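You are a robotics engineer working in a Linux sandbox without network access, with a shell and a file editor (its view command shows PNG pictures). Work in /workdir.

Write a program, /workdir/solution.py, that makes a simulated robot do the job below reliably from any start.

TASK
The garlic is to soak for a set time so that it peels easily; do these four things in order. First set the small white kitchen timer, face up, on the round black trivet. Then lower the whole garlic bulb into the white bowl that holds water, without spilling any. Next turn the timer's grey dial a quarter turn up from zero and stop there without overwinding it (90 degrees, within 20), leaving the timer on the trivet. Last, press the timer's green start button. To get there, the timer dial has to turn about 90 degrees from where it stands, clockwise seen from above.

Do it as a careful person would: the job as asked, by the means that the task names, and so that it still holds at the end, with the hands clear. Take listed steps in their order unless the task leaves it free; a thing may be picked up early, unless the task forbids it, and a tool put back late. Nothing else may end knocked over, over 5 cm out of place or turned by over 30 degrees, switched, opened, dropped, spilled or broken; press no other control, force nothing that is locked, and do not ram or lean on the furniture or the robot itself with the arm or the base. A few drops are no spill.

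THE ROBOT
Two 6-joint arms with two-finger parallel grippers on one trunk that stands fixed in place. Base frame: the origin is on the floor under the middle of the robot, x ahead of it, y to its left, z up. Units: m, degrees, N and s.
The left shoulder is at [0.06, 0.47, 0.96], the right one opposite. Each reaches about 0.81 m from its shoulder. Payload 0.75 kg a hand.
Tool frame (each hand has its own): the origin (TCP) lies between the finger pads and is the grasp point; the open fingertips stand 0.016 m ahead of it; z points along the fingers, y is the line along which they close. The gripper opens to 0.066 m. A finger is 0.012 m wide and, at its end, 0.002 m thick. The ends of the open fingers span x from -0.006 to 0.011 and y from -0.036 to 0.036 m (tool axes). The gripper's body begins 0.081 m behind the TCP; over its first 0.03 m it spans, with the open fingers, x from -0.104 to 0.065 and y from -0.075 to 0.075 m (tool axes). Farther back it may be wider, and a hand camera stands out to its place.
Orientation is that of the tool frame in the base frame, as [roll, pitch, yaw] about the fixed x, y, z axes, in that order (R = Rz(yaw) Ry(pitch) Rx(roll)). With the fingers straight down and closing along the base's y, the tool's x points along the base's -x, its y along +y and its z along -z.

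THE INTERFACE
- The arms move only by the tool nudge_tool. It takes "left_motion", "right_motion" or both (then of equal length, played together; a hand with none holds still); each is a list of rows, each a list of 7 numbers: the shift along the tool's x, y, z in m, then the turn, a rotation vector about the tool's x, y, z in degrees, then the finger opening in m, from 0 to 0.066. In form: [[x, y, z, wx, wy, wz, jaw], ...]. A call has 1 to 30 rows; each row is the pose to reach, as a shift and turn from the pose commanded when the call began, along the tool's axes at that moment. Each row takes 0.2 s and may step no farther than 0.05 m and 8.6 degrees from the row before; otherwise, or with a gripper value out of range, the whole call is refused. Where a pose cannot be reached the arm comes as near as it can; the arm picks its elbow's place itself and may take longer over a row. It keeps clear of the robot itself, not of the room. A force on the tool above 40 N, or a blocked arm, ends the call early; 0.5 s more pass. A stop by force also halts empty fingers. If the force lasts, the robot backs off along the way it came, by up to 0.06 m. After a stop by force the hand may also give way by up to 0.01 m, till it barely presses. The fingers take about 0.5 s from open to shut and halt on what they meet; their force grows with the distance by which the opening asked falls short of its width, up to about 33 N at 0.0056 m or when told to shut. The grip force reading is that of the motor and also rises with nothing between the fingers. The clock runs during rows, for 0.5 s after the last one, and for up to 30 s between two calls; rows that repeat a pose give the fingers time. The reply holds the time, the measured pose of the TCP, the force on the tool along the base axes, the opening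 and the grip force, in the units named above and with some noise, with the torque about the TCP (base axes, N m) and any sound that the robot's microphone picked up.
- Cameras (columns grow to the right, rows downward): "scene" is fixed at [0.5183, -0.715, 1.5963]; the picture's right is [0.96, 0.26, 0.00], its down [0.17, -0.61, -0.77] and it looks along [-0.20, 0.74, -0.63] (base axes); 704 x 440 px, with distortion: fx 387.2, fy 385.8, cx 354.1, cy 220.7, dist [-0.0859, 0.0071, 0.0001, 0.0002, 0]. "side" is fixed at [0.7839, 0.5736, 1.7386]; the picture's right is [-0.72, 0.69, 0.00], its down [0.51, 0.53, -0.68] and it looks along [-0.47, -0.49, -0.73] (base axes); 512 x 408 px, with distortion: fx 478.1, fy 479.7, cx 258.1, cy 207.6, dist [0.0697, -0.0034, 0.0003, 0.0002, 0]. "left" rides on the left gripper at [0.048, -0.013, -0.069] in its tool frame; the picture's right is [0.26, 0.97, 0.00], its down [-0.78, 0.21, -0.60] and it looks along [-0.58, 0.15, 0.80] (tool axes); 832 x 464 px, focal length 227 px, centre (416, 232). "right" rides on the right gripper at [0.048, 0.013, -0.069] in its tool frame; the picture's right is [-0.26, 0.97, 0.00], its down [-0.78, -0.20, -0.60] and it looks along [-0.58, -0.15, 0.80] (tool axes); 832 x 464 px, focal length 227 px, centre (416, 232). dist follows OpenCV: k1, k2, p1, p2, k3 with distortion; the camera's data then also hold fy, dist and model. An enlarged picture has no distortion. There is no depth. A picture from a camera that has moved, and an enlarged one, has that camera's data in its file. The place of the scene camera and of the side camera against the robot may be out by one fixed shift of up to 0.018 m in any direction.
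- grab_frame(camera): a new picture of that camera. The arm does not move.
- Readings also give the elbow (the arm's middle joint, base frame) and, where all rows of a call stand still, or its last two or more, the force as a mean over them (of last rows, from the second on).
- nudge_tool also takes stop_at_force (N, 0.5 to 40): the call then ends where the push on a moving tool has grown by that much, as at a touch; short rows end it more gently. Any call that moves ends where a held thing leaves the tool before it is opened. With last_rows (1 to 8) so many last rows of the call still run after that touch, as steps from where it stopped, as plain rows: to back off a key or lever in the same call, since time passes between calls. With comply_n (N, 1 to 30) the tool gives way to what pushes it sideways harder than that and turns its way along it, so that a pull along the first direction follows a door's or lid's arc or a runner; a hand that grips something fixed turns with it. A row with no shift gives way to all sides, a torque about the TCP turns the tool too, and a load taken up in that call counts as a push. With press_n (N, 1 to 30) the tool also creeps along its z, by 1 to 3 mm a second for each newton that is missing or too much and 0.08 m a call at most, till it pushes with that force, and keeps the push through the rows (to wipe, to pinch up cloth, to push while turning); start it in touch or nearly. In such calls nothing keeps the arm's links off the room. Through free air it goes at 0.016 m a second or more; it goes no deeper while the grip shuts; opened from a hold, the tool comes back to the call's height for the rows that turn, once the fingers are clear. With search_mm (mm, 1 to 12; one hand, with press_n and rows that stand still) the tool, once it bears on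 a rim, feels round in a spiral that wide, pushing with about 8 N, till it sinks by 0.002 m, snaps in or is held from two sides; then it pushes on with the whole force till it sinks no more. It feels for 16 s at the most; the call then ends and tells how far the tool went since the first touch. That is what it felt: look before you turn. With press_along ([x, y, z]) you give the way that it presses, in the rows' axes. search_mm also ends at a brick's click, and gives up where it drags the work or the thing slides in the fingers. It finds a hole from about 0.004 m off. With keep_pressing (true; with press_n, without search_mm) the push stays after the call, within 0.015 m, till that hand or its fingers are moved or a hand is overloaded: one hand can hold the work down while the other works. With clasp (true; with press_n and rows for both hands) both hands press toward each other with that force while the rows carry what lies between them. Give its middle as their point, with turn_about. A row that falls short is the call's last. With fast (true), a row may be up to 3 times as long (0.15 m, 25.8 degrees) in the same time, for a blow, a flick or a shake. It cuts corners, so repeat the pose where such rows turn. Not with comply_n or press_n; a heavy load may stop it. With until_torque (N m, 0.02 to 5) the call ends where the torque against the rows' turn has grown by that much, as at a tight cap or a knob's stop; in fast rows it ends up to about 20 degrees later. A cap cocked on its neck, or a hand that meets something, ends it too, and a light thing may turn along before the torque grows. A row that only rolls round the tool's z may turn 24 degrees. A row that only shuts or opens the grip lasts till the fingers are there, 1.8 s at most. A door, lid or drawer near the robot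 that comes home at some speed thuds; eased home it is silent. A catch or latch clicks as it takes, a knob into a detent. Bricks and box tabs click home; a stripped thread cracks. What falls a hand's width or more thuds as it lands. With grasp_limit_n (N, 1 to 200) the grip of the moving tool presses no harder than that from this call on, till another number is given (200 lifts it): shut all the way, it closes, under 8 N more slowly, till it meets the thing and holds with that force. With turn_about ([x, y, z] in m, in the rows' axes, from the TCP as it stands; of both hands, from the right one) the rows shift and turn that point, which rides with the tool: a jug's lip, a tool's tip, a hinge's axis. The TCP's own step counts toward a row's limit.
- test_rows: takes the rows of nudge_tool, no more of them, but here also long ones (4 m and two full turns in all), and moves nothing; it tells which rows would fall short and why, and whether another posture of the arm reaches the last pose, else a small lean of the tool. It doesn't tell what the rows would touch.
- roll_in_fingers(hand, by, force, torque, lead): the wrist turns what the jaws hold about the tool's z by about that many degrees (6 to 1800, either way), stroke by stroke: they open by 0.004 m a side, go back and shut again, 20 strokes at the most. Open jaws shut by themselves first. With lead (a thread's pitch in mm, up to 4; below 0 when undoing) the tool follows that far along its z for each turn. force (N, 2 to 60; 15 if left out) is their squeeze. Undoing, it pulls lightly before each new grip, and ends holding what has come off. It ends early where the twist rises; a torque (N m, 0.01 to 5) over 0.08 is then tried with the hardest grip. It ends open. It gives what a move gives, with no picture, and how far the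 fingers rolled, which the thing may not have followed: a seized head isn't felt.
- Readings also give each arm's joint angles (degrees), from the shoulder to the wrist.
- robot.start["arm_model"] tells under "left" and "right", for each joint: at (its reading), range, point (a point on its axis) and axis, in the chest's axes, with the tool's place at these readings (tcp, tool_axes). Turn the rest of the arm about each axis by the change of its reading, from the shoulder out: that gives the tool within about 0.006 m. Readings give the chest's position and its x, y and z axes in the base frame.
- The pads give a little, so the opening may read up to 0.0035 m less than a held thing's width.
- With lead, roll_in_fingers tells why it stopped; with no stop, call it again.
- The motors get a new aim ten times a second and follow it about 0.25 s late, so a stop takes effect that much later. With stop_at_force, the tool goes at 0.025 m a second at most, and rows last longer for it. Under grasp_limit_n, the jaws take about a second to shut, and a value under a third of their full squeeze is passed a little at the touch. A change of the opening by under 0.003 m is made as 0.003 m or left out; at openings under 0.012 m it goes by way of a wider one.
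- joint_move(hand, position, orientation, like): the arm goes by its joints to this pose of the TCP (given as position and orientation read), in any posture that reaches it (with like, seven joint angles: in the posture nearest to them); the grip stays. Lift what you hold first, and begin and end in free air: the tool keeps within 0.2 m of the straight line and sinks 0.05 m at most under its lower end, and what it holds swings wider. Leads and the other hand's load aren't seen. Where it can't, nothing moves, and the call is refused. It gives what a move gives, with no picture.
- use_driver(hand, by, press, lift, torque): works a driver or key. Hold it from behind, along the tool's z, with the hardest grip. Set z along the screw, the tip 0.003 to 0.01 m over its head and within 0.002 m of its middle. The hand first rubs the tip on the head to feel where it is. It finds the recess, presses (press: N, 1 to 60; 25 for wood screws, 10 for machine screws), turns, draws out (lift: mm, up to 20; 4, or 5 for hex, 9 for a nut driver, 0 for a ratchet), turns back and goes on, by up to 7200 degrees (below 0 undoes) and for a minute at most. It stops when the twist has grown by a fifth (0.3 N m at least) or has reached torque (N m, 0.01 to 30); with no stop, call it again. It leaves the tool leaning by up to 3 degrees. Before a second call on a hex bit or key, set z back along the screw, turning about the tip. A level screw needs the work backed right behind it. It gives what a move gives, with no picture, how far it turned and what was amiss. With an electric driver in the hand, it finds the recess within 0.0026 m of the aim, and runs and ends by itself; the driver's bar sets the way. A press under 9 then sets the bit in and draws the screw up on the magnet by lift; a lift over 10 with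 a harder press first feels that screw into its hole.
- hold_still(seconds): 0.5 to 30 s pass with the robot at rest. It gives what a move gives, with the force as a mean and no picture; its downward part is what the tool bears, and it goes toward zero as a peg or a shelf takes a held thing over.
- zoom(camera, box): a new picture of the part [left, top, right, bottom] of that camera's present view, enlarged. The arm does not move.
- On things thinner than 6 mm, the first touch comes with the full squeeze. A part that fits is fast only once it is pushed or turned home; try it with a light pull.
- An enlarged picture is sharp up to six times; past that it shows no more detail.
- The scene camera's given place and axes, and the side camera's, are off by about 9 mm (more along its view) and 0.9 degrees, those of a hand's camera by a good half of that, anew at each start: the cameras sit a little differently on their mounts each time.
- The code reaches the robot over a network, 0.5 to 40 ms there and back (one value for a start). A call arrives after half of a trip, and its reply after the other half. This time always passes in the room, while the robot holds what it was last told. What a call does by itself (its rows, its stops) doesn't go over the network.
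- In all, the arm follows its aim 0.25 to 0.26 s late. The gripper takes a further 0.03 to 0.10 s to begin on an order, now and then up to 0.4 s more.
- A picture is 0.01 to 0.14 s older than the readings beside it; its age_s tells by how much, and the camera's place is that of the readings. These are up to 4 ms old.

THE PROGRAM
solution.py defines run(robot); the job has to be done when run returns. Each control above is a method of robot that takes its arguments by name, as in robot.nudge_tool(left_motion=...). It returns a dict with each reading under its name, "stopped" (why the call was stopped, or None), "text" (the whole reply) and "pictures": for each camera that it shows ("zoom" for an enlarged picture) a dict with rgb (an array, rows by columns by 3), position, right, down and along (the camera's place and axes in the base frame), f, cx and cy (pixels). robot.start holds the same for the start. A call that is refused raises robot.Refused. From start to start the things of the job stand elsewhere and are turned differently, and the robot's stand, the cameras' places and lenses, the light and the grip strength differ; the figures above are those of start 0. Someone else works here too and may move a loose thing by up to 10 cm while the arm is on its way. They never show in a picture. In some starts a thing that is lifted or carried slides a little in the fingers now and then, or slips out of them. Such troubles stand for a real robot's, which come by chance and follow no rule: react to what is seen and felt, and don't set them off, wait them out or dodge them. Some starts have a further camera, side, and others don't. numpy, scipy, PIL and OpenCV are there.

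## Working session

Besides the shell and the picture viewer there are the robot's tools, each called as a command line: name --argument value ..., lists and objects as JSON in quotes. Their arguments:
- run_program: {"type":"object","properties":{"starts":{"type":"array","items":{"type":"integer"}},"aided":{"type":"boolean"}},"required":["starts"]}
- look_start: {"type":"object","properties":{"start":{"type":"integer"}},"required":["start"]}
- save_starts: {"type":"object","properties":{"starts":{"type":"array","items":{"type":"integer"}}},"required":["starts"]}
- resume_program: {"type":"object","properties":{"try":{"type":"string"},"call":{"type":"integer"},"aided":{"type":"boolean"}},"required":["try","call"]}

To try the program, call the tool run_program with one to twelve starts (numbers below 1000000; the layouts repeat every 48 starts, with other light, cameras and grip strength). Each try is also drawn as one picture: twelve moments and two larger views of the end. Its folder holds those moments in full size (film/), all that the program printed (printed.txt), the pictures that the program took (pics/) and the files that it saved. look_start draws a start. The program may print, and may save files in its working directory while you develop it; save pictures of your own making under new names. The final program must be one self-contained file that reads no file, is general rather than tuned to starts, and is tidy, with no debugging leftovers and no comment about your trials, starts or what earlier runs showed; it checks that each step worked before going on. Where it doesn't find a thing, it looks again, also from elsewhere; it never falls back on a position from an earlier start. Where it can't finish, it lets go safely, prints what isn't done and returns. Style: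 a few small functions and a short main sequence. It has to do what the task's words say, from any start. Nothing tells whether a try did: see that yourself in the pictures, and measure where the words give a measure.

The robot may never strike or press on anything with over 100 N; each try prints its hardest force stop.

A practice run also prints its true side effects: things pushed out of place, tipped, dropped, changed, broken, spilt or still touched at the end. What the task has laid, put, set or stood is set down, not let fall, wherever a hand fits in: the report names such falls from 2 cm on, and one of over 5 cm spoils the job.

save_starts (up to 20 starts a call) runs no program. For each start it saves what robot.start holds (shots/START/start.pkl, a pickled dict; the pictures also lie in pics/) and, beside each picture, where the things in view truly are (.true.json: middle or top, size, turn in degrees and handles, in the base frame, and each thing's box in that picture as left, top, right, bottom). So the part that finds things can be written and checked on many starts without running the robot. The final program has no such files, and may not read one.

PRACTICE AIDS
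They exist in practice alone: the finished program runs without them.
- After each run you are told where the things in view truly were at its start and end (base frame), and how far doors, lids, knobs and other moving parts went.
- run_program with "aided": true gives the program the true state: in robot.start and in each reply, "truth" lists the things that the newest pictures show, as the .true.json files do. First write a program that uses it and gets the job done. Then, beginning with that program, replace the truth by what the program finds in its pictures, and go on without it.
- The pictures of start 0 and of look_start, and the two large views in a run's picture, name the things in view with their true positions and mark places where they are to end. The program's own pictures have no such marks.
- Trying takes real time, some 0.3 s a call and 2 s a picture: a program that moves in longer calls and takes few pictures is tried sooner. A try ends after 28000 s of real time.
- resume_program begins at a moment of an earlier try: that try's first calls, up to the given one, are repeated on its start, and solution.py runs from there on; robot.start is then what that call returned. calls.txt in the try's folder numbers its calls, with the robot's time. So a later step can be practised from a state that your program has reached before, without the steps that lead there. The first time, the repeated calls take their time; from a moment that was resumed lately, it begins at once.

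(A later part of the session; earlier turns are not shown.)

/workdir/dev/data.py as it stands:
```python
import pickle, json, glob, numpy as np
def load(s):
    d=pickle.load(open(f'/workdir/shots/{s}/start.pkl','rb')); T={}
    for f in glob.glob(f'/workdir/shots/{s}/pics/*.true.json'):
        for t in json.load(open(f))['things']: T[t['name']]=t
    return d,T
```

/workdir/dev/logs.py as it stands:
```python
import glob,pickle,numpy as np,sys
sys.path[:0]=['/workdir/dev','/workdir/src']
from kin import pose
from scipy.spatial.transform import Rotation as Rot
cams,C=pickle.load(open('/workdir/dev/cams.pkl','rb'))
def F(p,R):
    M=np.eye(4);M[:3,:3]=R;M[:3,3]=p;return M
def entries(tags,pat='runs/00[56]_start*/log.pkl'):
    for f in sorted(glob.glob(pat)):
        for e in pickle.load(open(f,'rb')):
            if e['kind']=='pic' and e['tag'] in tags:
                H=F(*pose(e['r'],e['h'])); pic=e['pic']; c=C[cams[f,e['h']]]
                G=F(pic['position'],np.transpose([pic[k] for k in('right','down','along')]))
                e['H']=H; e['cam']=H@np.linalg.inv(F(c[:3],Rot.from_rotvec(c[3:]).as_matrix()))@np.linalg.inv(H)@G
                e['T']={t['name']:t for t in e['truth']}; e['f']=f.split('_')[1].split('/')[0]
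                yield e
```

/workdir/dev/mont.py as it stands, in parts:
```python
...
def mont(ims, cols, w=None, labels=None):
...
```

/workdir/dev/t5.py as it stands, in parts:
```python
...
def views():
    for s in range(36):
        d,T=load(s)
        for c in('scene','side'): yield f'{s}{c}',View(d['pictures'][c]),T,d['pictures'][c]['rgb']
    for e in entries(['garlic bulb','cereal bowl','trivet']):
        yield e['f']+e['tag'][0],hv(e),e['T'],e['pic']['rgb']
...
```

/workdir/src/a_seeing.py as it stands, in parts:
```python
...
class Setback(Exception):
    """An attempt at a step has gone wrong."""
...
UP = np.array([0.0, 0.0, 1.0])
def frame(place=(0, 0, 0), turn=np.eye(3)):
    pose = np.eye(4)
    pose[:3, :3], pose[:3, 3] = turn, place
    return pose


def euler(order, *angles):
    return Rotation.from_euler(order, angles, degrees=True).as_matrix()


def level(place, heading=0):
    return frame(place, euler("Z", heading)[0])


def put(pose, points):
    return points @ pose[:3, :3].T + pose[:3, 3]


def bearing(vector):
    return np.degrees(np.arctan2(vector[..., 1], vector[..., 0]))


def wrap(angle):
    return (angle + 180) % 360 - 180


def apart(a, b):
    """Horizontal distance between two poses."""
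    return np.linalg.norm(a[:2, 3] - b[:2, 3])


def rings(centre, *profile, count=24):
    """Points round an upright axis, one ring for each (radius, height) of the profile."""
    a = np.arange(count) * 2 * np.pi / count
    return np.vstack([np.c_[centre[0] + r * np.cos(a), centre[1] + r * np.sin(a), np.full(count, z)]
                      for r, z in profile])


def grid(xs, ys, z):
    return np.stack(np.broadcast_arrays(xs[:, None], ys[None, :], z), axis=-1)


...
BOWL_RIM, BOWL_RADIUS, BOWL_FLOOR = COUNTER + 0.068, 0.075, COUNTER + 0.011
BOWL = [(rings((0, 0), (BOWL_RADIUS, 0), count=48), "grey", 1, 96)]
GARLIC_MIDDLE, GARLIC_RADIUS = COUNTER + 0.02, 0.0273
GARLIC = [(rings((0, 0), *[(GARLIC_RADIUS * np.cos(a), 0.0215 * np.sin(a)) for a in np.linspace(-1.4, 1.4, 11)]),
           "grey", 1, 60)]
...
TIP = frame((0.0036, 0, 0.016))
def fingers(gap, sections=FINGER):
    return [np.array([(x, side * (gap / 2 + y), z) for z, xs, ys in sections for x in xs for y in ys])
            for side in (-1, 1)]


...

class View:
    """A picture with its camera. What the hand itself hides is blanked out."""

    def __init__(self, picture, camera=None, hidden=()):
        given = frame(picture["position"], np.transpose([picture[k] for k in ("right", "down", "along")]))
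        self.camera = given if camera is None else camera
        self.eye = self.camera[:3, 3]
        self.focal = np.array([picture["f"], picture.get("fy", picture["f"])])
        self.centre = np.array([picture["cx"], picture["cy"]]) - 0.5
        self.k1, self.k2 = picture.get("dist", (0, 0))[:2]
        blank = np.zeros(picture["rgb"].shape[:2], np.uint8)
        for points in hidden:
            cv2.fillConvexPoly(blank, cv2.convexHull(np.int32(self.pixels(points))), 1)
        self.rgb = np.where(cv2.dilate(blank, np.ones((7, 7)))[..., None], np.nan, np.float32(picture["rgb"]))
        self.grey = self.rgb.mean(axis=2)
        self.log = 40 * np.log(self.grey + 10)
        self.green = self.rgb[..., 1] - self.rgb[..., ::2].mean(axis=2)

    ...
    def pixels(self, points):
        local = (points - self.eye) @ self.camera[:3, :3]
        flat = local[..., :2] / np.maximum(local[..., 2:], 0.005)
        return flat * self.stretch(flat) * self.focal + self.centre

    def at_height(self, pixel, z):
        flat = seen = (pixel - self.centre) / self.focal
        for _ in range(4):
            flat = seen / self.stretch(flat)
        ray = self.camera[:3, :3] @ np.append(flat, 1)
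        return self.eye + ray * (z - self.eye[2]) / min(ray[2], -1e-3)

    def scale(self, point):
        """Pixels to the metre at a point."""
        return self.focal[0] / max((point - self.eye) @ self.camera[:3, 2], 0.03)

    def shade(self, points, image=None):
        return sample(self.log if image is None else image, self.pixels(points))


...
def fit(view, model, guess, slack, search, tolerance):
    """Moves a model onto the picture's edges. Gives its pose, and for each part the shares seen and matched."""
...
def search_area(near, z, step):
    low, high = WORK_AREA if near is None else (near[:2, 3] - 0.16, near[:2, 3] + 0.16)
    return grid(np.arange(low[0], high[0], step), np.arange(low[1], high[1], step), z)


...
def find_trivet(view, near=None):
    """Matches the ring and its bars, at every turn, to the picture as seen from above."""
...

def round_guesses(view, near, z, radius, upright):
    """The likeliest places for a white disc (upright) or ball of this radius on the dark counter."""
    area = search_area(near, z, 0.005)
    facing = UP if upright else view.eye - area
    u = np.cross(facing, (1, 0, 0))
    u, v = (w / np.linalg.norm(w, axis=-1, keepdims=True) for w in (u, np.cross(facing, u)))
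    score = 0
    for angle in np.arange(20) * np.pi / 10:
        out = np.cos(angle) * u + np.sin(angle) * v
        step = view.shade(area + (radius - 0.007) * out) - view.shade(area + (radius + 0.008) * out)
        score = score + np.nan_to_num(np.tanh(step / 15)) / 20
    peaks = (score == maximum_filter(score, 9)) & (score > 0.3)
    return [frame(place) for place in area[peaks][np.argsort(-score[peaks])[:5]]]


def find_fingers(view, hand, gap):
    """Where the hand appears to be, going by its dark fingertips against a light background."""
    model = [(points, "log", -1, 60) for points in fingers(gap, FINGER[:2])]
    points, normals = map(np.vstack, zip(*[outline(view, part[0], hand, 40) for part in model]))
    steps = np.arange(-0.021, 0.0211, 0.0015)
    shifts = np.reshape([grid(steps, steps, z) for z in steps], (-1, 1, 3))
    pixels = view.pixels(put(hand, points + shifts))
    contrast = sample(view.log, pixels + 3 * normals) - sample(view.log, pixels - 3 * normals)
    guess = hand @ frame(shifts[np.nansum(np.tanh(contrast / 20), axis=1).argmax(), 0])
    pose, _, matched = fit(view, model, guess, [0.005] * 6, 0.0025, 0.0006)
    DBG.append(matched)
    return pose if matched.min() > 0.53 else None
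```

View /workdir/pics/m2.png

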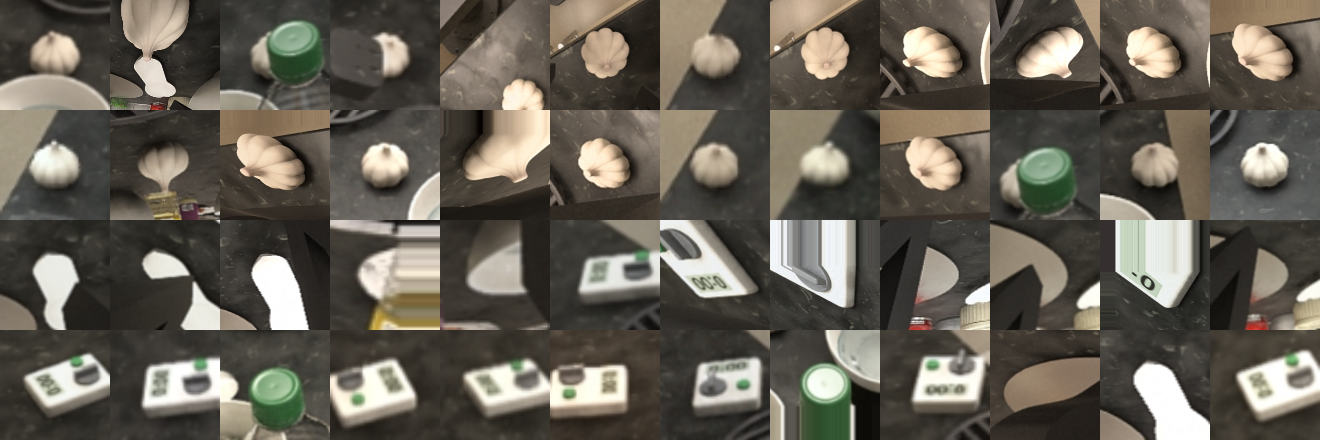

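View /workdir/pics/m1.png

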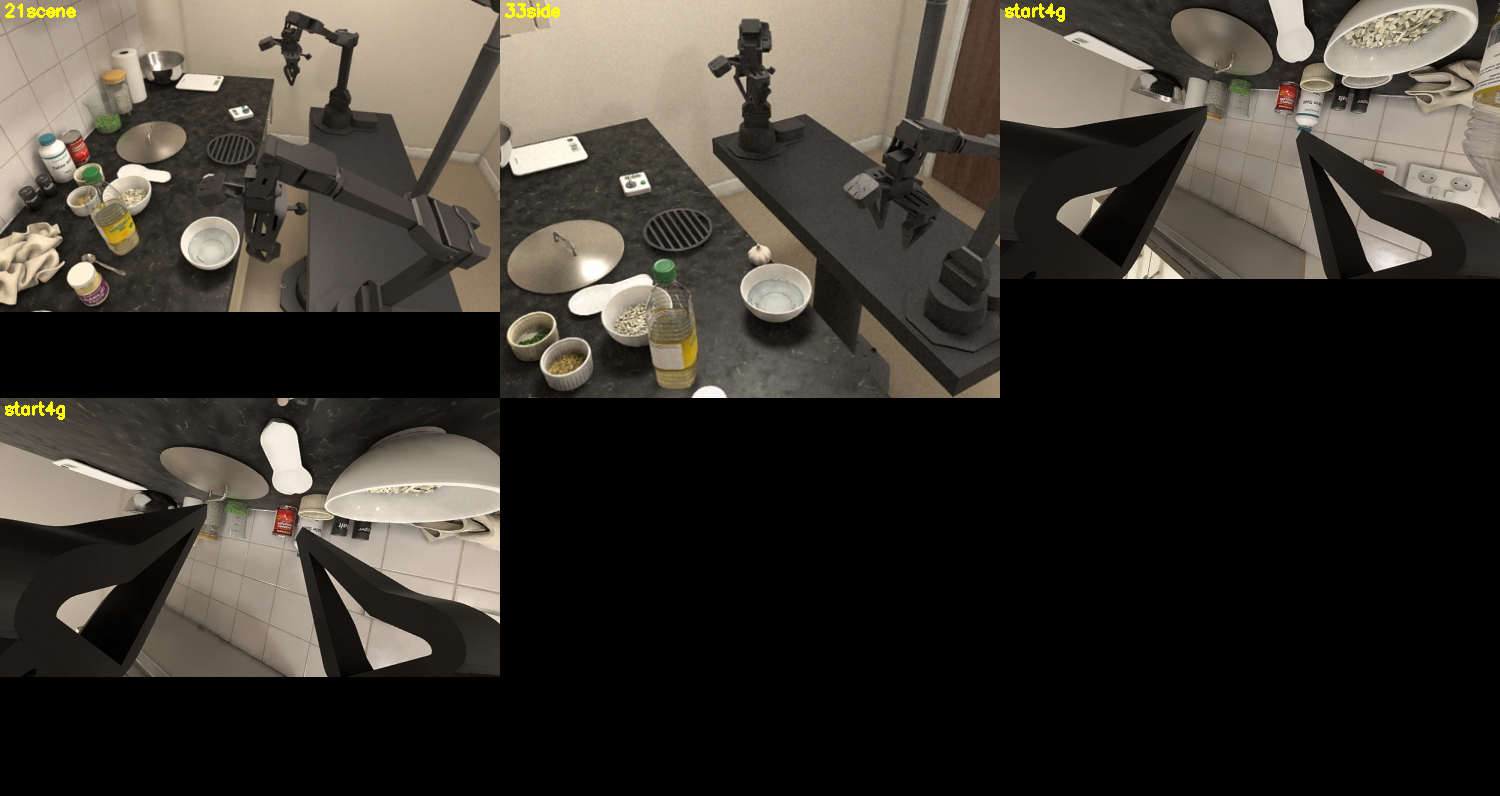

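```bash
cd /workdir; python3 - <<'EOF'
s=open('src/a_seeing.py').read()
a=s.index("def round_guesses"); b=s.index("def find_fingers")
s=s[:a]+'''def round_guesses(view, near, z, radius, flat):
    """The likeliest places for a white ball, or a flat white disc, of this radius over the dark counter."""
    area = search_area(near, z, 0.005)
    facing = UP if flat else view.eye - area
    u = np.cross(facing, (1, 0, 0))
    u, v = (w / np.linalg.norm(w, axis=-1, keepdims=True) for w in (u, np.cross(facing, u)))
    score = 0
    for angle in np.arange(20) * np.pi / 10:
        out = np.cos(angle) * u + np.sin(angle) * v
        step = view.shade(area + (radius - 0.007) * out) - view.shade(area + (radius + 0.008) * out)
        score = score + np.nan_to_num(np.tanh(step / 15)) / 20
    peaks = (score == maximum_filter(score, 9)) & (score > 0.3)
    return [frame(place) for place in area[peaks][np.argsort(-score[peaks])[:5]]]


def find_garlic(view, near=None):
    for guess in round_guesses(view, near, GARLIC_MIDDLE, GARLIC_RADIUS, flat=False):
        pose, seen, matched = fit(view, GARLIC, guess, [0.01, 0.01, 0.002] + [0.001] * 3, 0.012, 0.004)
        if seen > 0.85 and matched > 0.85:
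            return pose
    return None


def blueness(view, points):
    colour = view.shade(points, view.rgb) + 1
    return np.ma.masked_invalid((colour[:, 2] - colour[:, 0]) / colour.mean(axis=1)).compressed()


def find_bowl(view, near=None):
    """The bowl with water: a white rim, and a ring inside it that is bluer than the wall."""
    for guess in round_guesses(view, near, BOWL_RIM, BOWL_RADIUS, flat=True):
        pose, seen, matched = fit(view, BOWL, guess, [0.01, 0.01, 0.004] + [0.03] * 3, 0.015, 0.003)
        wall, water = (blueness(view, put(pose, rings((0, 0), ring, count=60)))
                       for ring in ((0.068, -0.004), (0.044, -0.028)))
        if min(len(wall), len(water)) > 15:
            DBG.append((pose, seen, matched, np.percentile(water, 70) - np.median(wall)))
    return None


'''+s[b:]
open('src/a_seeing.py','w').write(s)
EOF
cat > dev/t6.py <<'EOF'
from t5 import *
cr={True:[],False:[]}; tr=[]
for n,v,T,rgb in views():
    t=np.array(T['cereal bowl']['centre']) if 'cereal bowl' in T else np.zeros(3); S.DBG.clear(); find_bowl(v); hit=False
    for P,s,m,b in S.DBG:
        q=v.at_height(v.pixels(P[:3,3]),BOWL_RIM); ok=bool(np.linalg.norm(q[:2]-t[:2])<.05); hit|=ok
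        cr[ok].append((n,round(float(s[0]),2),round(float(m[0]),2),round(float(b),3),v.pixels(P[:3,3]),v.scale(P[:3,3]),rgb))
    if not hit and n[-1] not in 'gt': print('miss',n)
    if n[-1] in 'tg' and n[0]=='s':
        S.DBG.clear(); P=find_trivet(v); tr.append((n,round(float(S.DBG[-1]),2),None if P is None or 'trivet' not in T else ((P[:2,3]-T['trivet']['centre'][:2])*1000).round().tolist()))
for ok in(True,False):
    L=sorted([r for r in cr[ok] if ok or r[2]>.55],key=lambda r:r[3]*(1 if ok else -1))[:12]
    print(ok,len(cr[ok])); [print('  ',r[:4]) for r in L]
    if ok: print(sorted([r[:4] for r in cr[ok]],key=lambda r:r[2])[:16])
    cr[ok]=[cv2.resize(cv2.getRectSubPix(r[6],(int(r[5]*.22),)*2,tuple(map(float,r[4]))),(110,110))[...,::-1] for r in L]
cv2.imwrite('pics/m2.png',mont(cr[True]+cr[False],12,110)); print(tr)
EOF
python3 dev/t6.py
```

```text
miss 0scene
miss 4scene
True 120
   ('start29g', 0.11, 0.82, -0.01)
   ('start10g', 0.32, 1.0, -0.004)
   ('10side', 1.0, 1.0, -0.0)
   ('start10g', 0.56, 1.0, 0.008)
   ('10scene', 1.0, 1.0, 0.01)
   ('35side', 1.0, 1.0, 0.014)
   ('start33t', 0.86, 1.0, 0.019)
   ('start6t', 0.58, 0.43, 0.019)
   ('17scene', 1.0, 0.9, 0.02)
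   ('8side', 1.0, 1.0, 0.021)
   ('19side', 1.0, 0.99, 0.022)
   ('22side', 1.0, 0.98, 0.022)
[('25scene', 1.0, 0.29, 0.029), ('start6t', 0.58, 0.43, 0.019), ('start24c', 0.82, 0.49, 0.041), ('start17g', 0.15, 0.5, 0.149), ('start6g', 0.44, 0.64, 0.096), ('32side', 1.0, 0.65, 0.082), ('start10g', 1.0, 0.69, 0.045), ('start6g', 0.51, 0.71, 0.033), ('25scene', 1.0, 0.72, 0.045), ('start33g', 0.23, 0.77, 0.04), ('2side', 1.0, 0.79, 0.052), ('7side', 1.0, 0.79, 0.051), ('start29g', 0.11, 0.82, -0.01), ('start6g', 0.77, 0.82, 0.047), ('18side', 1.0, 0.83, 0.05), ('21scene', 1.0, 0.88, 0.051)]
False 564
   ('15side', 1.0, 0.57, 0.115)
   ('start10t', 0.5, 1.0, 0.108)
   ('start3t', 0.44, 1.0, 0.097)
   ('start3t', 0.68, 0.72, 0.084)
   ('start33t', 0.59, 1.0, 0.071)
   ('start4g', 0.83, 0.68, 0.071)
   ('start17g', 0.3, 0.66, 0.069)
   ('start6t', 0.65, 1.0, 0.066)
   ('4scene', 1.0, 1.0, 0.056)
   ('27scene', 1.0, 0.65, 0.052)
   ('start29g', 0.69, 0.94, 0.049)
   ('start3g', 0.95, 0.97, 0.049)
[('start10t', 0.3, [11.0, 12.0]), ('start10t', 0.4, [9.0, 12.0]), ('start10t', 0.43, [13.0, 12.0]), ('start10g', 0.33, [-19.0, 36.0]), ('start10g', 0.28, [-9.0, 34.0]), ('start10g', 0.27, [-11.0, 32.0]), ('start17t', 0.15, None), ('start17t', 0.23, [-12.0, 0.0]), ('start17t', 0.27, [-10.0, -4.0]), ('start17g', 0.47, [10.0, 30.0]), ('start17g', 0.4, [6.0, 30.0]), ('start17g', 0.31, [6.0, 32.0]), ('start24t', 0.76, [5.0, 3.0]), ('start24t', 0.67, [3.0, 3.0]), ('start24t', 0.54, [1.0, 3.0]), ('start24g', 0.35, [15.0, -7.0]), ('start24g', 0.26, [7.0, -7.0]), ('start24g', 0.19, None), ('start29t', 0.41, [6.0, -21.0]), ('start29t', 0.41, [4.0, -13.0]), ('start29t', 0.37, [8.0, -11.0]), ('start29g', 0.62, [-2.0, 3.0]), ('start29g', 0.48, [-4.0, 1.0]), ('start29g', 0.42, [-4.0, 1.0]), ('start3t',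 0.48, [5.0, -12.0]), ('start3t', 0.47, [3.0, -8.0]), ('start3t', 0.46, [1.0, -6.0]), ('start3g', 0.41, [9.0, -6.0]), ('start3g', 0.22, [9.0, -4.0]), ('start3g', 0.12, None), ('start33t', 0.39, [8.0, 4.0]), ('start33t', 0.48, [4.0, 4.0]), ('start33t', 0.53, [2.0, 4.0]), ('start33g', 0.4, [-10.0, 14.0]), ('start33g', 0.33, [-10.0, 14.0]), ('start33g', 0.3, [-10.0, 14.0]), ('start4t', 0.64, [-3.0, -11.0]), ('start4t', 0.59, [-1.0, -7.0]), ('start4t', 0.52, [-1.0, -7.0]), ('start4g', 0.09, None), ('start4g', 0.08, None), ('start4g', 0.1, None), ('start6t', 0.36, [7.0, 6.0]), ('start6t', 0.42, [3.0, 6.0]), ('start6t', 0.54, [1.0, 6.0]), ('start6g', 0.73, [-5.0, -10.0]), ('start6g', 0.47, [-1.0, -4.0]), ('start6g', 0.29, [1.0, -2.0])]
```

View /workdir/pics/m2.png

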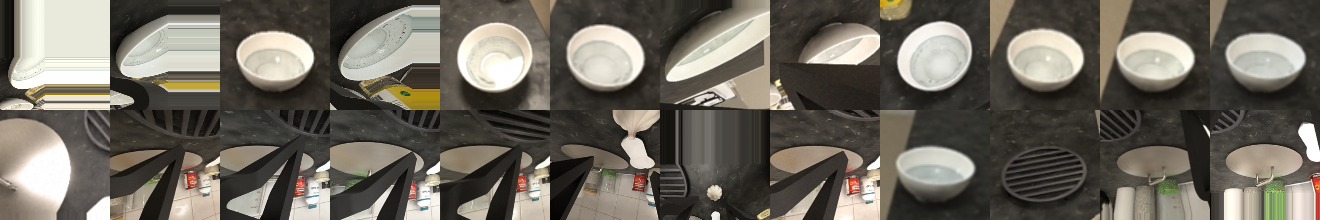

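```bash
cd /workdir; cat > dev/t6.py <<'EOF'
from t5 import *
cr={True:[],False:[]}; tr=[]
for n,v,T,rgb in views():
    t=np.array(T['cereal bowl']['centre']) if 'cereal bowl' in T else np.zeros(3); S.DBG.clear(); find_bowl(v); hit=False
    for P,s,m,b in S.DBG:
        q=v.at_height(v.pixels(P[:3,3]),BOWL_RIM); ok=bool(np.linalg.norm(q[:2]-t[:2])<.07); hit|=ok
        rough=v.shade(put(P,grid(*[np.arange(-.03,.031,.003)]*2,-.028))); rough=np.nanmean(abs(np.diff(rough,axis=0)))
        wall=np.nanmedian(v.shade(put(P,rings((0,0),(.068,-.004))))-v.shade(put(P,rings((0,0),(.095,0)))))
        if m>.8 and s>.6: cr[ok].append((n,*np.round([s[0],m[0],b*100,(P[2,3]-BOWL_RIM)*100,np.linalg.norm(P[:3,3]-v.eye)/np.linalg.norm(q-v.eye),np.degrees(np.arccos(P[2,2])),rough,wall],2).tolist()))
A=np.array([r[1:] for r in cr[True]]); print(len(A)); print(np.nanpercentile(A,[0,3,10,50,90,97,100],axis=0))
for r in sorted(cr[False],key=lambda r:-r[3])[:30]: print(r)
print(len(cr[False]))
EOF
python3 dev/t6.py
```

```text
92
[[ 0.64  0.82 -0.01 -0.76  0.95  0.17  0.1  21.16]
 [ 0.69  0.89  1.73 -0.28  0.97  0.37  0.44 27.31]
 [ 0.82  0.96  2.37 -0.08  0.98  0.49  0.52 30.68]
 [ 1.    1.    5.36  0.65  0.99  1.33  0.8  49.22]
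 [ 1.    1.    7.62  1.36  1.    2.67  1.07 56.04]
 [ 1.    1.    9.83  1.62  1.02  4.87  1.13 59.19]
 [ 1.    1.   17.55  2.42  1.04  4.98  1.32 60.32]]
('start6t', 0.65, 1.0, 6.6, 1.61, 0.82, 2.32, 6.03, 26.63)
('start29g', 0.69, 0.94, 4.94, 0.9, 0.91, 0.4, 2.93, 18.41)
('start3g', 0.95, 0.97, 4.88, 0.83, 0.91, 0.77, 2.84, 23.52)
('start6g', 1.0, 0.98, 4.81, 2.37, 0.82, 3.04, 2.7, 23.67)
('start6g', 1.0, 0.97, 4.8, 2.37, 0.82, 3.05, 2.71, 22.9)
('start4t', 0.74, 0.96, 4.17, -1.26, 1.06, 2.7, 14.57, -19.61)
('start10g', 0.88, 0.99, 3.85, 0.3, 0.97, 2.38, 4.68, 21.7)
('start6g', 1.0, 0.97, 3.55, 0.65, 0.93, 2.98, 3.56, 22.29)
('start10g', 0.91, 0.97, 3.26, 2.04, 0.86, 2.31, 2.34, 26.93)
('start33g', 0.96, 0.98, 3.18, 0.22, 0.98, 1.99, 3.92, 20.58)
('start33g', 1.0, 0.95, 2.91, 2.34, 0.84, 2.02, 2.41, 23.83)
('start10t', 0.73, 1.0, 2.64, 1.05, 0.86, 2.46, 4.02, 26.96)
('start4g', 1.0, 0.98, 2.38, -0.0, 1.0, 0.75, 2.8, 20.73)
('start24g', 0.78, 0.97, 2.34, 2.52, 0.76, 4.71, 2.49, 23.26)
('start33g', 0.73, 0.99, 1.75, -1.05, 1.05, 3.1, 15.8, -0.26)
('start29c', 0.84, 0.96, 1.58, 0.22, 0.97, 0.35, 1.48, 21.82)
('start29g', 0.81, 0.99, 1.24, -0.95, 1.05, 0.34, 2.99, 7.17)
('start10c', 1.0, 0.95, 1.18, -0.64, 1.08, 1.78, 1.51, 24.56)
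('start4g', 0.9, 1.0, 1.15, -0.02, 1.0, 0.62, 3.66, 14.1)
('start4g', 1.0, 0.97, 0.98, -0.58, 1.04, 0.52, 8.57, 24.06)
('start4c', 0.82, 0.95, 0.88, -0.02, 1.0, 0.87, 1.47, 7.36)
('start4c', 0.83, 0.96, 0.81, -0.03, 1.0, 0.88, 1.47, 7.19)
('start24t', 0.93, 1.0, 0.74, -0.7, 1.03, 0.92, 11.46, -19.11)
('start29c', 0.91, 0.9, 0.71, -0.18, 1.02, 0.34, 3.76, 13.32)
('start29g', 0.75, 0.81, 0.42, 1.74, 0.87, 2.03, 1.19, 24.54)
('start10g', 0.81, 0.97, 0.37, -1.55, 1.07, 2.86, 4.07, 6.51)
('start4c', 0.89, 0.98, 0.31, -0.66, 1.03, 0.28, 4.82, 15.53)
('start3g', 0.66, 0.98, 0.22, -0.4, 1.02, 1.15, 4.92, 2.23)
('start4c', 0.84, 1.0, 0.16, -0.41, 1.03, 0.56, 4.38, 9.55)
('start29c', 1.0, 0.86, -0.12, -0.56, 1.03, 0.4, 3.69, 19.72)
81
```

```bash
cd /workdir; python3 - <<'EOF'
s=open('src/a_seeing.py').read()
s=s.replace('''    peaks = (score == maximum_filter(score, 9)) & (score > 0.3)
''','''    steep = np.linalg.norm(view.eye - area, axis=2) < 2.4 * (view.eye[2] - z)
    peaks = (score == maximum_filter(score, 9)) & (score > 0.3) & steep
''')
open('src/a_seeing.py','w').write(s)
EOF
python3 dev/t6.py
```

```text
90
[[ 0.67  0.82 -0.01 -0.76  0.96  0.17  0.1  21.16]
 [ 0.7   0.89  1.8  -0.23  0.98  0.37  0.44 27.31]
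 [ 0.88  0.96  2.38 -0.07  0.98  0.48  0.52 30.56]
 [ 1.    1.    5.46  0.65  0.99  1.31  0.8  49.41]
 [ 1.    1.    7.68  1.37  1.    2.7   1.07 56.05]
 [ 1.    1.    9.98  1.64  1.01  4.87  1.14 59.22]
 [ 1.    1.   17.55  2.42  1.04  4.98  1.32 60.32]]
('start4t', 0.74, 0.96, 4.17, -1.26, 1.06, 2.7, 14.57, -19.61)
('start10g', 0.91, 0.97, 3.26, 2.04, 0.86, 2.31, 2.34, 26.93)
('start33g', 0.73, 0.99, 1.75, -1.05, 1.05, 3.1, 15.8, -0.26)
('start29g', 0.81, 0.99, 1.24, -0.95, 1.05, 0.34, 2.99, 7.17)
('start4g', 1.0, 0.97, 0.98, -0.58, 1.04, 0.52, 8.57, 24.06)
('start24t', 0.93, 1.0, 0.74, -0.7, 1.03, 0.92, 11.46, -19.11)
('start10g', 0.81, 0.97, 0.37, -1.55, 1.07, 2.86, 4.07, 6.51)
('start4c', 0.89, 0.98, 0.31, -0.66, 1.03, 0.28, 4.82, 15.53)
('start3g', 0.66, 0.98, 0.22, -0.4, 1.02, 1.15, 4.92, 2.23)
('start29c', 1.0, 0.86, -0.12, -0.56, 1.03, 0.4, 3.69, 19.72)
('start4g', 1.0, 0.98, -0.15, 3.41, 0.77, 0.79, 1.18, 30.47)
('start29g', 0.81, 0.96, -0.64, -0.71, 1.03, 0.28, 3.63, 17.36)
('34side', 1.0, 0.84, -0.97, -0.8, 1.01, 0.92, 3.27, 30.35)
('0scene', 1.0, 0.97, -1.56, -0.25, 1.0, 1.63, 4.65, 49.7)
('11scene', 1.0, 0.98, -1.65, -1.01, 1.02, 1.25, 4.25, 51.77)
('4scene', 1.0, 0.97, -1.73, 0.02, 1.0, 2.03, 2.52, 31.57)
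('32side', 0.74, 0.96, -1.79, -0.24, 1.0, 1.23, 3.52, 24.25)
('start6c', 1.0, 0.93, -1.9, -0.56, 1.03, 3.01, 3.15, 10.29)
('6side', 1.0, 0.97, -1.99, -0.84, 1.01, 0.59, 4.58, 51.14)
('25scene', 1.0, 0.96, -2.19, -0.25, 1.0, 1.0, 3.28, 28.81)
('30side', 1.0, 0.89, -2.29, -0.81, 1.01, 1.62, 3.54, 45.78)
('18scene', 1.0, 0.98, -2.41, -0.76, 1.01, 0.86, 3.1, 54.82)
('33scene', 1.0, 0.96, -2.5, -0.89, 1.01, 0.94, 2.86, 51.78)
('2side', 1.0, 0.83, -2.74, -0.8, 1.01, 2.37, 3.71, 38.31)
('24side', 1.0, 0.93, -2.78, -0.82, 1.01, 1.07, 4.54, 34.92)
('13side', 1.0, 0.92, -2.8, -0.91, 1.01, 1.01, 2.48, 40.47)
('start33c', 1.0, 0.86, -2.86, -1.66, 1.07, 2.23, 3.02, 16.4)
('3side', 1.0, 0.83, -2.96, -0.7, 1.01, 2.75, 3.11, 48.83)
('12scene', 1.0, 0.95, -3.02, -0.73, 1.01, 0.83, 3.52, 30.22)
('21side', 1.0, 0.98, -3.06, -0.33, 1.0, 0.19, 2.94, 49.57)
47
```

```bash
cd /workdir; python3 - <<'EOF'
import sys; sys.path.insert(0,'dev')
from data import load
d,T=load(0); print(d['arm_model']['left']); print([k for k in d])
s=open('src/a_seeing.py').read()
a=s.index("def blueness"); b=s.index("def find_fingers")
s=s[:a]+'''def blueness(view, points):
    colour = view.shade(points, view.rgb) + 1
    return (colour[:, 2] - colour[:, 0]) / colour.mean(axis=1)


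def find_bowl(view, near=None):
    """The bowl with water: a white rim, and a ring inside it that is bluer than the wall."""
    for guess in round_guesses(view, near, BOWL_RIM, BOWL_RADIUS, flat=True):
        pose, seen, matched = fit(view, BOWL, guess, [0.01, 0.01, 0.004] + [0.03] * 3, 0.015, 0.003)
        if seen > 0.6 and matched > 0.85 and abs(pose[2, 3] - BOWL_RIM) < 0.018:
            outside, wall, water = (put(pose, rings((0, 0), ring, count=60))
                                    for ring in ((0.095, 0), (0.068, -0.004), (0.044, -0.028)))
            tint = np.nanpercentile(blueness(view, water), 70) - np.nanmedian(blueness(view, wall))
            if tint > 0.015 and np.nanmedian(view.shade(wall) - view.shade(outside)) > 15:
                return pose
    return None


'''+s[b:]
open('src/a_seeing.py','w').write(s)
EOF
cat > src/b_arms.py <<'EOF'


# ---------------------------------------------------------------- moving

UPPER_ARM, ELBOW_OFFSET, FOREARM, HAND, LONGEST_SPAN = 0.3059, 11.31, 0.3, 0.2, 0.597
FRICTION = np.array([0.15, 0.8, 0.45, 0.12, 0.25, 0.15])  # how far each joint trails its command
DOWN = np.diag([-1.0, 1, -1])
OPEN = 0.066


def hand_pose(tips, heading, lean, roll=0):
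    """The fingers point down, leaning towards the heading, and close across it."""
    return frame(tips, euler("ZYX", heading, -lean, roll) @ DOWN)


def backed(pose, distance):
    return pose @ frame((0, 0, -distance))


def raised(pose, height):
    return frame(height * UP) @ pose


def gap_between(a, b):
    """The shift and the turn from one pose to another, along the first one's axes."""
    step = np.linalg.inv(a) @ b
    return step[:3, 3], Rotation.from_matrix(step[:3, :3]).as_rotvec(degrees=True)


class Arm:
    """An arm that makes up for the friction and sag of its joints and for the errors of its readings."""

    def __init__(self, robot, side):
        self.robot, self.side, self.reply, self.jaw = robot, side, robot.start, OPEN
        self.shoulder = np.array([0.06, 0.47 if side == "left" else -0.47, 0.96])
        self.home = hand_pose(self.shoulder + (0.24, 0, 0.22), 0, 0)
        self.mount, self.wrist_error, self.plumb_lines = np.eye(4), np.zeros(3), []
        self.way, self.sag, self.friction = np.zeros(6), np.zeros(6), FRICTION
        self.command = self.led(self.joints(self.read))

    @property
    def read(self):
        return frame(self.reply[f"{self.side}_position"], euler("xyz", *self.reply[f"{self.side}_orientation"])) @ TIP

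    @property
    def pose(self):
        return self.skewed(self.read, self.wrist_error)

    @property
    def gap(self):
        return self.reply[f"{self.side}_finger_gap"]

    def wrist(self, pose):
        return put(pose, -TIP[:3, 3] - HAND * UP) - self.shoulder

    def tcp(self, joints):
        upper, fore = (euler("ZY", joints[0], joints[1] + bend) for bend in (ELBOW_OFFSET, joints[2]))
        turn = fore @ euler("ZYZ", *joints[3:])
        return frame(self.shoulder + (UPPER_ARM * upper + FOREARM * fore + HAND * turn)[:, 2], turn)

    def joints(self, pose):
        wrist = self.wrist(pose)
        span = min(np.linalg.norm(wrist), LONGEST_SPAN + 0.004)
        slope = np.degrees(np.arctan2(np.hypot(*wrist[:2]), wrist[2]))
        upper, fore = (np.degrees(np.arccos((a * a + span * span - b * b) / (2 * a * span)))
                       for a, b in ((UPPER_ARM, FOREARM), (FOREARM, UPPER_ARM)))
        twist = Rotation.from_matrix(euler("ZY", bearing(wrist), slope + fore).T @ pose[:3, :3])
        return np.array([bearing(wrist), slope - upper - ELBOW_OFFSET, upper + fore + ELBOW_OFFSET,
                         *twist.as_euler("ZYZ", degrees=True)])

    def skewed(self, read, wrist_error):
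        return frame(read[:3, 3], self.tcp(self.joints(read) + np.r_[0, 0, 0, wrist_error])[:3, :3])

    def as_read(self, pose):
        read = pose
        for _ in range(2):
            read = pose @ np.linalg.inv(self.skewed(read, self.wrist_error)) @ read
        return read

    def reaches(self, pose):
        if not 0.25 < np.linalg.norm(self.wrist(pose)) < LONGEST_SPAN + 0.01:
            return False
        read = self.as_read(pose)
        *_, twist, bend, roll = abs(self.joints(read))
        return np.linalg.norm(self.wrist(read)) < LONGEST_SPAN and 20 < bend < 120 and max(twist, roll) < 160

    def outwards(self, point):
        return bearing(point - self.shoulder)

    def led(self, joints):
        """The command that takes the joints there, given the way each one is turning."""
        reach = np.hypot(*(self.tcp(joints) @ frame(-HAND * UP))[:2, 3] - self.shoulder[:2])
        load = np.array([0, reach - 0.33, 0, 0, 0, 0])
        return joints + self.sag - 3.4 * load + self.way * (self.friction + 1.2 * load)

    def path(self, goal, pace):
        """Joint angles along a straight line, with the heading swinging through the outward direction."""
        ends = []
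        for pose in (self.pose, goal):
            heading, lean, roll = Rotation.from_matrix(pose[:3, :3] @ DOWN).as_euler("ZYX", degrees=True)
            outwards = self.outwards(pose[:3, 3])
            ends.append(np.array([*pose[:3, 3], outwards + wrap(heading - outwards), -lean, roll]))
        change = ends[1] - ends[0]
        count = int(max(np.linalg.norm(change[:3]), np.linalg.norm(change[3:]) / 200) / pace) + 1
        return [self.joints(self.as_read(hand_pose(spot[:3], *spot[3:]))) for spot in np.linspace(*ends, count + 1)[1:]]

    def send(self, commands, **options):
        """Plays joint commands as rows, split into as many steps and calls as the limits ask for."""
        rows = [self.command]
        for command in commands:
            shift, turn = map(np.linalg.norm, gap_between(self.tcp(rows[-1]), self.tcp(command)))
            rows += list(np.linspace(rows[-1], command, int(max(shift / 0.045, turn / 7.5)) + 2)[1:])
        for first in range(1, len(rows), 30):
            batch = rows[first:first + 30]
            motion = [np.r_[(*gap_between(self.tcp(self.command), self.tcp(row)), self.jaw)].tolist() for row in batch]
            self.reply = self.robot.nudge_tool(**{f"{self.side}_motion": motion}, **options)
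            self.command = self.led(self.joints(self.read)) if self.reply["stopped"] else batch[-1]
            if self.reply["stopped"]:
                raise Setback(f"the {self.side} arm was stopped: {self.reply['stopped']}")

    def move(self, goal, pace=0.025, touching=False):
        """One straight move, of `pace` per row. In free air, the distance it falls short is learnt."""
        commands, anchor = [], self.joints(self.read)
        for joints in self.path(goal, pace):
            turning = abs(joints - anchor) > 0.06
            self.way = np.where(turning, np.sign(joints - anchor), self.way)
            anchor = np.where(turning, joints, anchor)
            commands.append(self.led(joints))
        self.send(commands + commands[-1:])
        if not touching:
            miss = np.clip(joints - self.joints(self.read), -1.5, 1.5)
            self.sag = self.sag + 0.75 * miss
            self.friction = np.clip(self.friction + 0.25 * self.way * miss, 0, 2.5 * FRICTION)

    def settle(self, goal, pace=0.025, within=0.0015):
        for _ in range(4):
            self.move(goal, pace)
            shift, turn = map(np.linalg.norm, gap_between(self.pose, goal))
            if shift < within and turn < 1:
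                return
        if shift > within + 0.004:
            raise Setback(f"the {self.side} hand stays {shift:.3f} m short of its goal")

    def grip(self, jaw, **options):
        self.jaw = jaw
        self.send([self.command] * 3, **options)

    def park(self):
        if apart(self.pose, self.home) > 0.03 or self.pose[2, 3] < self.home[2, 3] - 0.03:
            self.move(self.home, pace=0.035)

    def view(self, box=None, hidden=()):
        """What the hand's camera sees now, or a part of that enlarged."""
        self.reply = self.robot.zoom(camera=self.side, box=box) if box else self.robot.grab_frame(camera=self.side)
        picture = self.reply["pictures"]["zoom" if box else self.side]
        camera = self.pose @ self.mount @ np.linalg.inv(self.read) @ camera_pose(picture)
        return View(picture, camera, [put(self.pose, finger) for finger in fingers(self.gap)] + list(hidden))

    def calibrate(self):
        """Finds how the camera sits on the hand, by holding the fingers up against the wall."""
        for heading, lean in ((0, 65), (-25, 65), (25, 65), (0, 80)):
            self.move(hand_pose(self.shoulder + (0.33, 0, 0.35), heading, lean), pace=0.035)
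            self.reply = self.robot.grab_frame(camera=self.side)
            seen = find_fingers(View(self.reply["pictures"][self.side]), self.read, self.gap)
            if seen is not None:
                self.mount = np.linalg.inv(seen) @ self.read
                break
        self.park()

    def level_by(self, thing):
        """Learns the wrist's errors from a thing that lies level, and gives the thing's corrected pose."""
        in_hand = np.linalg.inv(self.pose) @ thing
        if tilt(thing) < (4 if self.plumb_lines else 10):
            self.plumb_lines.append((self.read, in_hand[:3, 2]))

            def misfit(error):
                leans = [(self.skewed(read, error)[:3, :3] @ up)[:2] for read, up in self.plumb_lines[-6:]]
                return np.append(np.degrees(leans), error / 5)

            self.wrist_error = least_squares(misfit, self.wrist_error, loss="soft_l1").x
        return self.pose @ in_hand
EOF
python3 - <<'EOF'
s=open('/workdir/src/a_seeing.py').read()
s=s.replace('''def apart(a, b):''','''def tilt(pose):
    return np.degrees(np.arccos(min(pose[2, 2], 1)))


def apart(a, b):''')
s=s.replace('''class View:''','''def camera_pose(picture):
    return frame(picture["position"], np.transpose([picture[axis] for axis in ("right", "down", "along")]))


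class View:''')
s=s.replace('''        given = frame(picture["position"], np.transpose([picture[k] for k in ("right", "down", "along")]))
        self.camera = given if camera is None else camera
''','''        self.camera = camera_pose(picture) if camera is None else camera
''')
s=s.replace('''    return Rotation.from_euler(order, angles, degrees=True).as_matrix()''','''    return Rotation.from_euler(order, angles, degrees=True).as_matrix().reshape(3, 3)''').replace('euler("Z", heading)[0]','euler("Z", heading)')
open('/workdir/src/a_seeing.py','w').write(s)
EOF
```

```text
{'at': [0.13, -17.92, 0.0, 85.56, -0.11, 112.76, 0.07], 'range': [[-175.0, 175.0], [-104.0, 70.0], [0.0, 0.0], [2.0, 178.0], [-175.0, 175.0], [-105.0, 126.0], [-175.0, 175.0]], 'point': [[0.06, 0.47, -0.0481], [0.06, 0.47, 0.0], [0.06, 0.47, 0.0], [0.0244, 0.4701, 0.3038], [0.2093, 0.4697, 0.3798], [0.3018, 0.4695, 0.4179], [0.3011, 0.4697, 0.3131]], 'axis': [[0.0, 0.0, -1.0], [0.0022, 1.0, 0.0], [0.0, 0.0, 0.0], [0.0022, 1.0, 0.0], [-0.9248, 0.002, -0.3804], [0.0015, 1.0, 0.0018], [0.0071, -0.0018, 1.0]], 'slides': [False, False, False, False, False, False, False], 'tcp': [0.3005, 0.4698, 0.2181], 'tool_axes': [[-1.0, -0.0007, 0.0063], [-0.0006, 1.0, 0.0018], [-0.0063, 0.0018, -1.0]]}
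['stopped', 'text', 'time', 'left_position', 'left_orientation', 'left_contact_force', 'left_wrist_torque', 'left_finger_gap', 'left_finger_force', 'left_joint angles', 'left_elbow', 'right_position', 'right_orientation', 'right_contact_force', 'right_wrist_torque', 'right_finger_gap', 'right_finger_force', 'right_joint angles', 'right_elbow', 'chest position', 'chest axes', 'pictures', 'arm_model']
```

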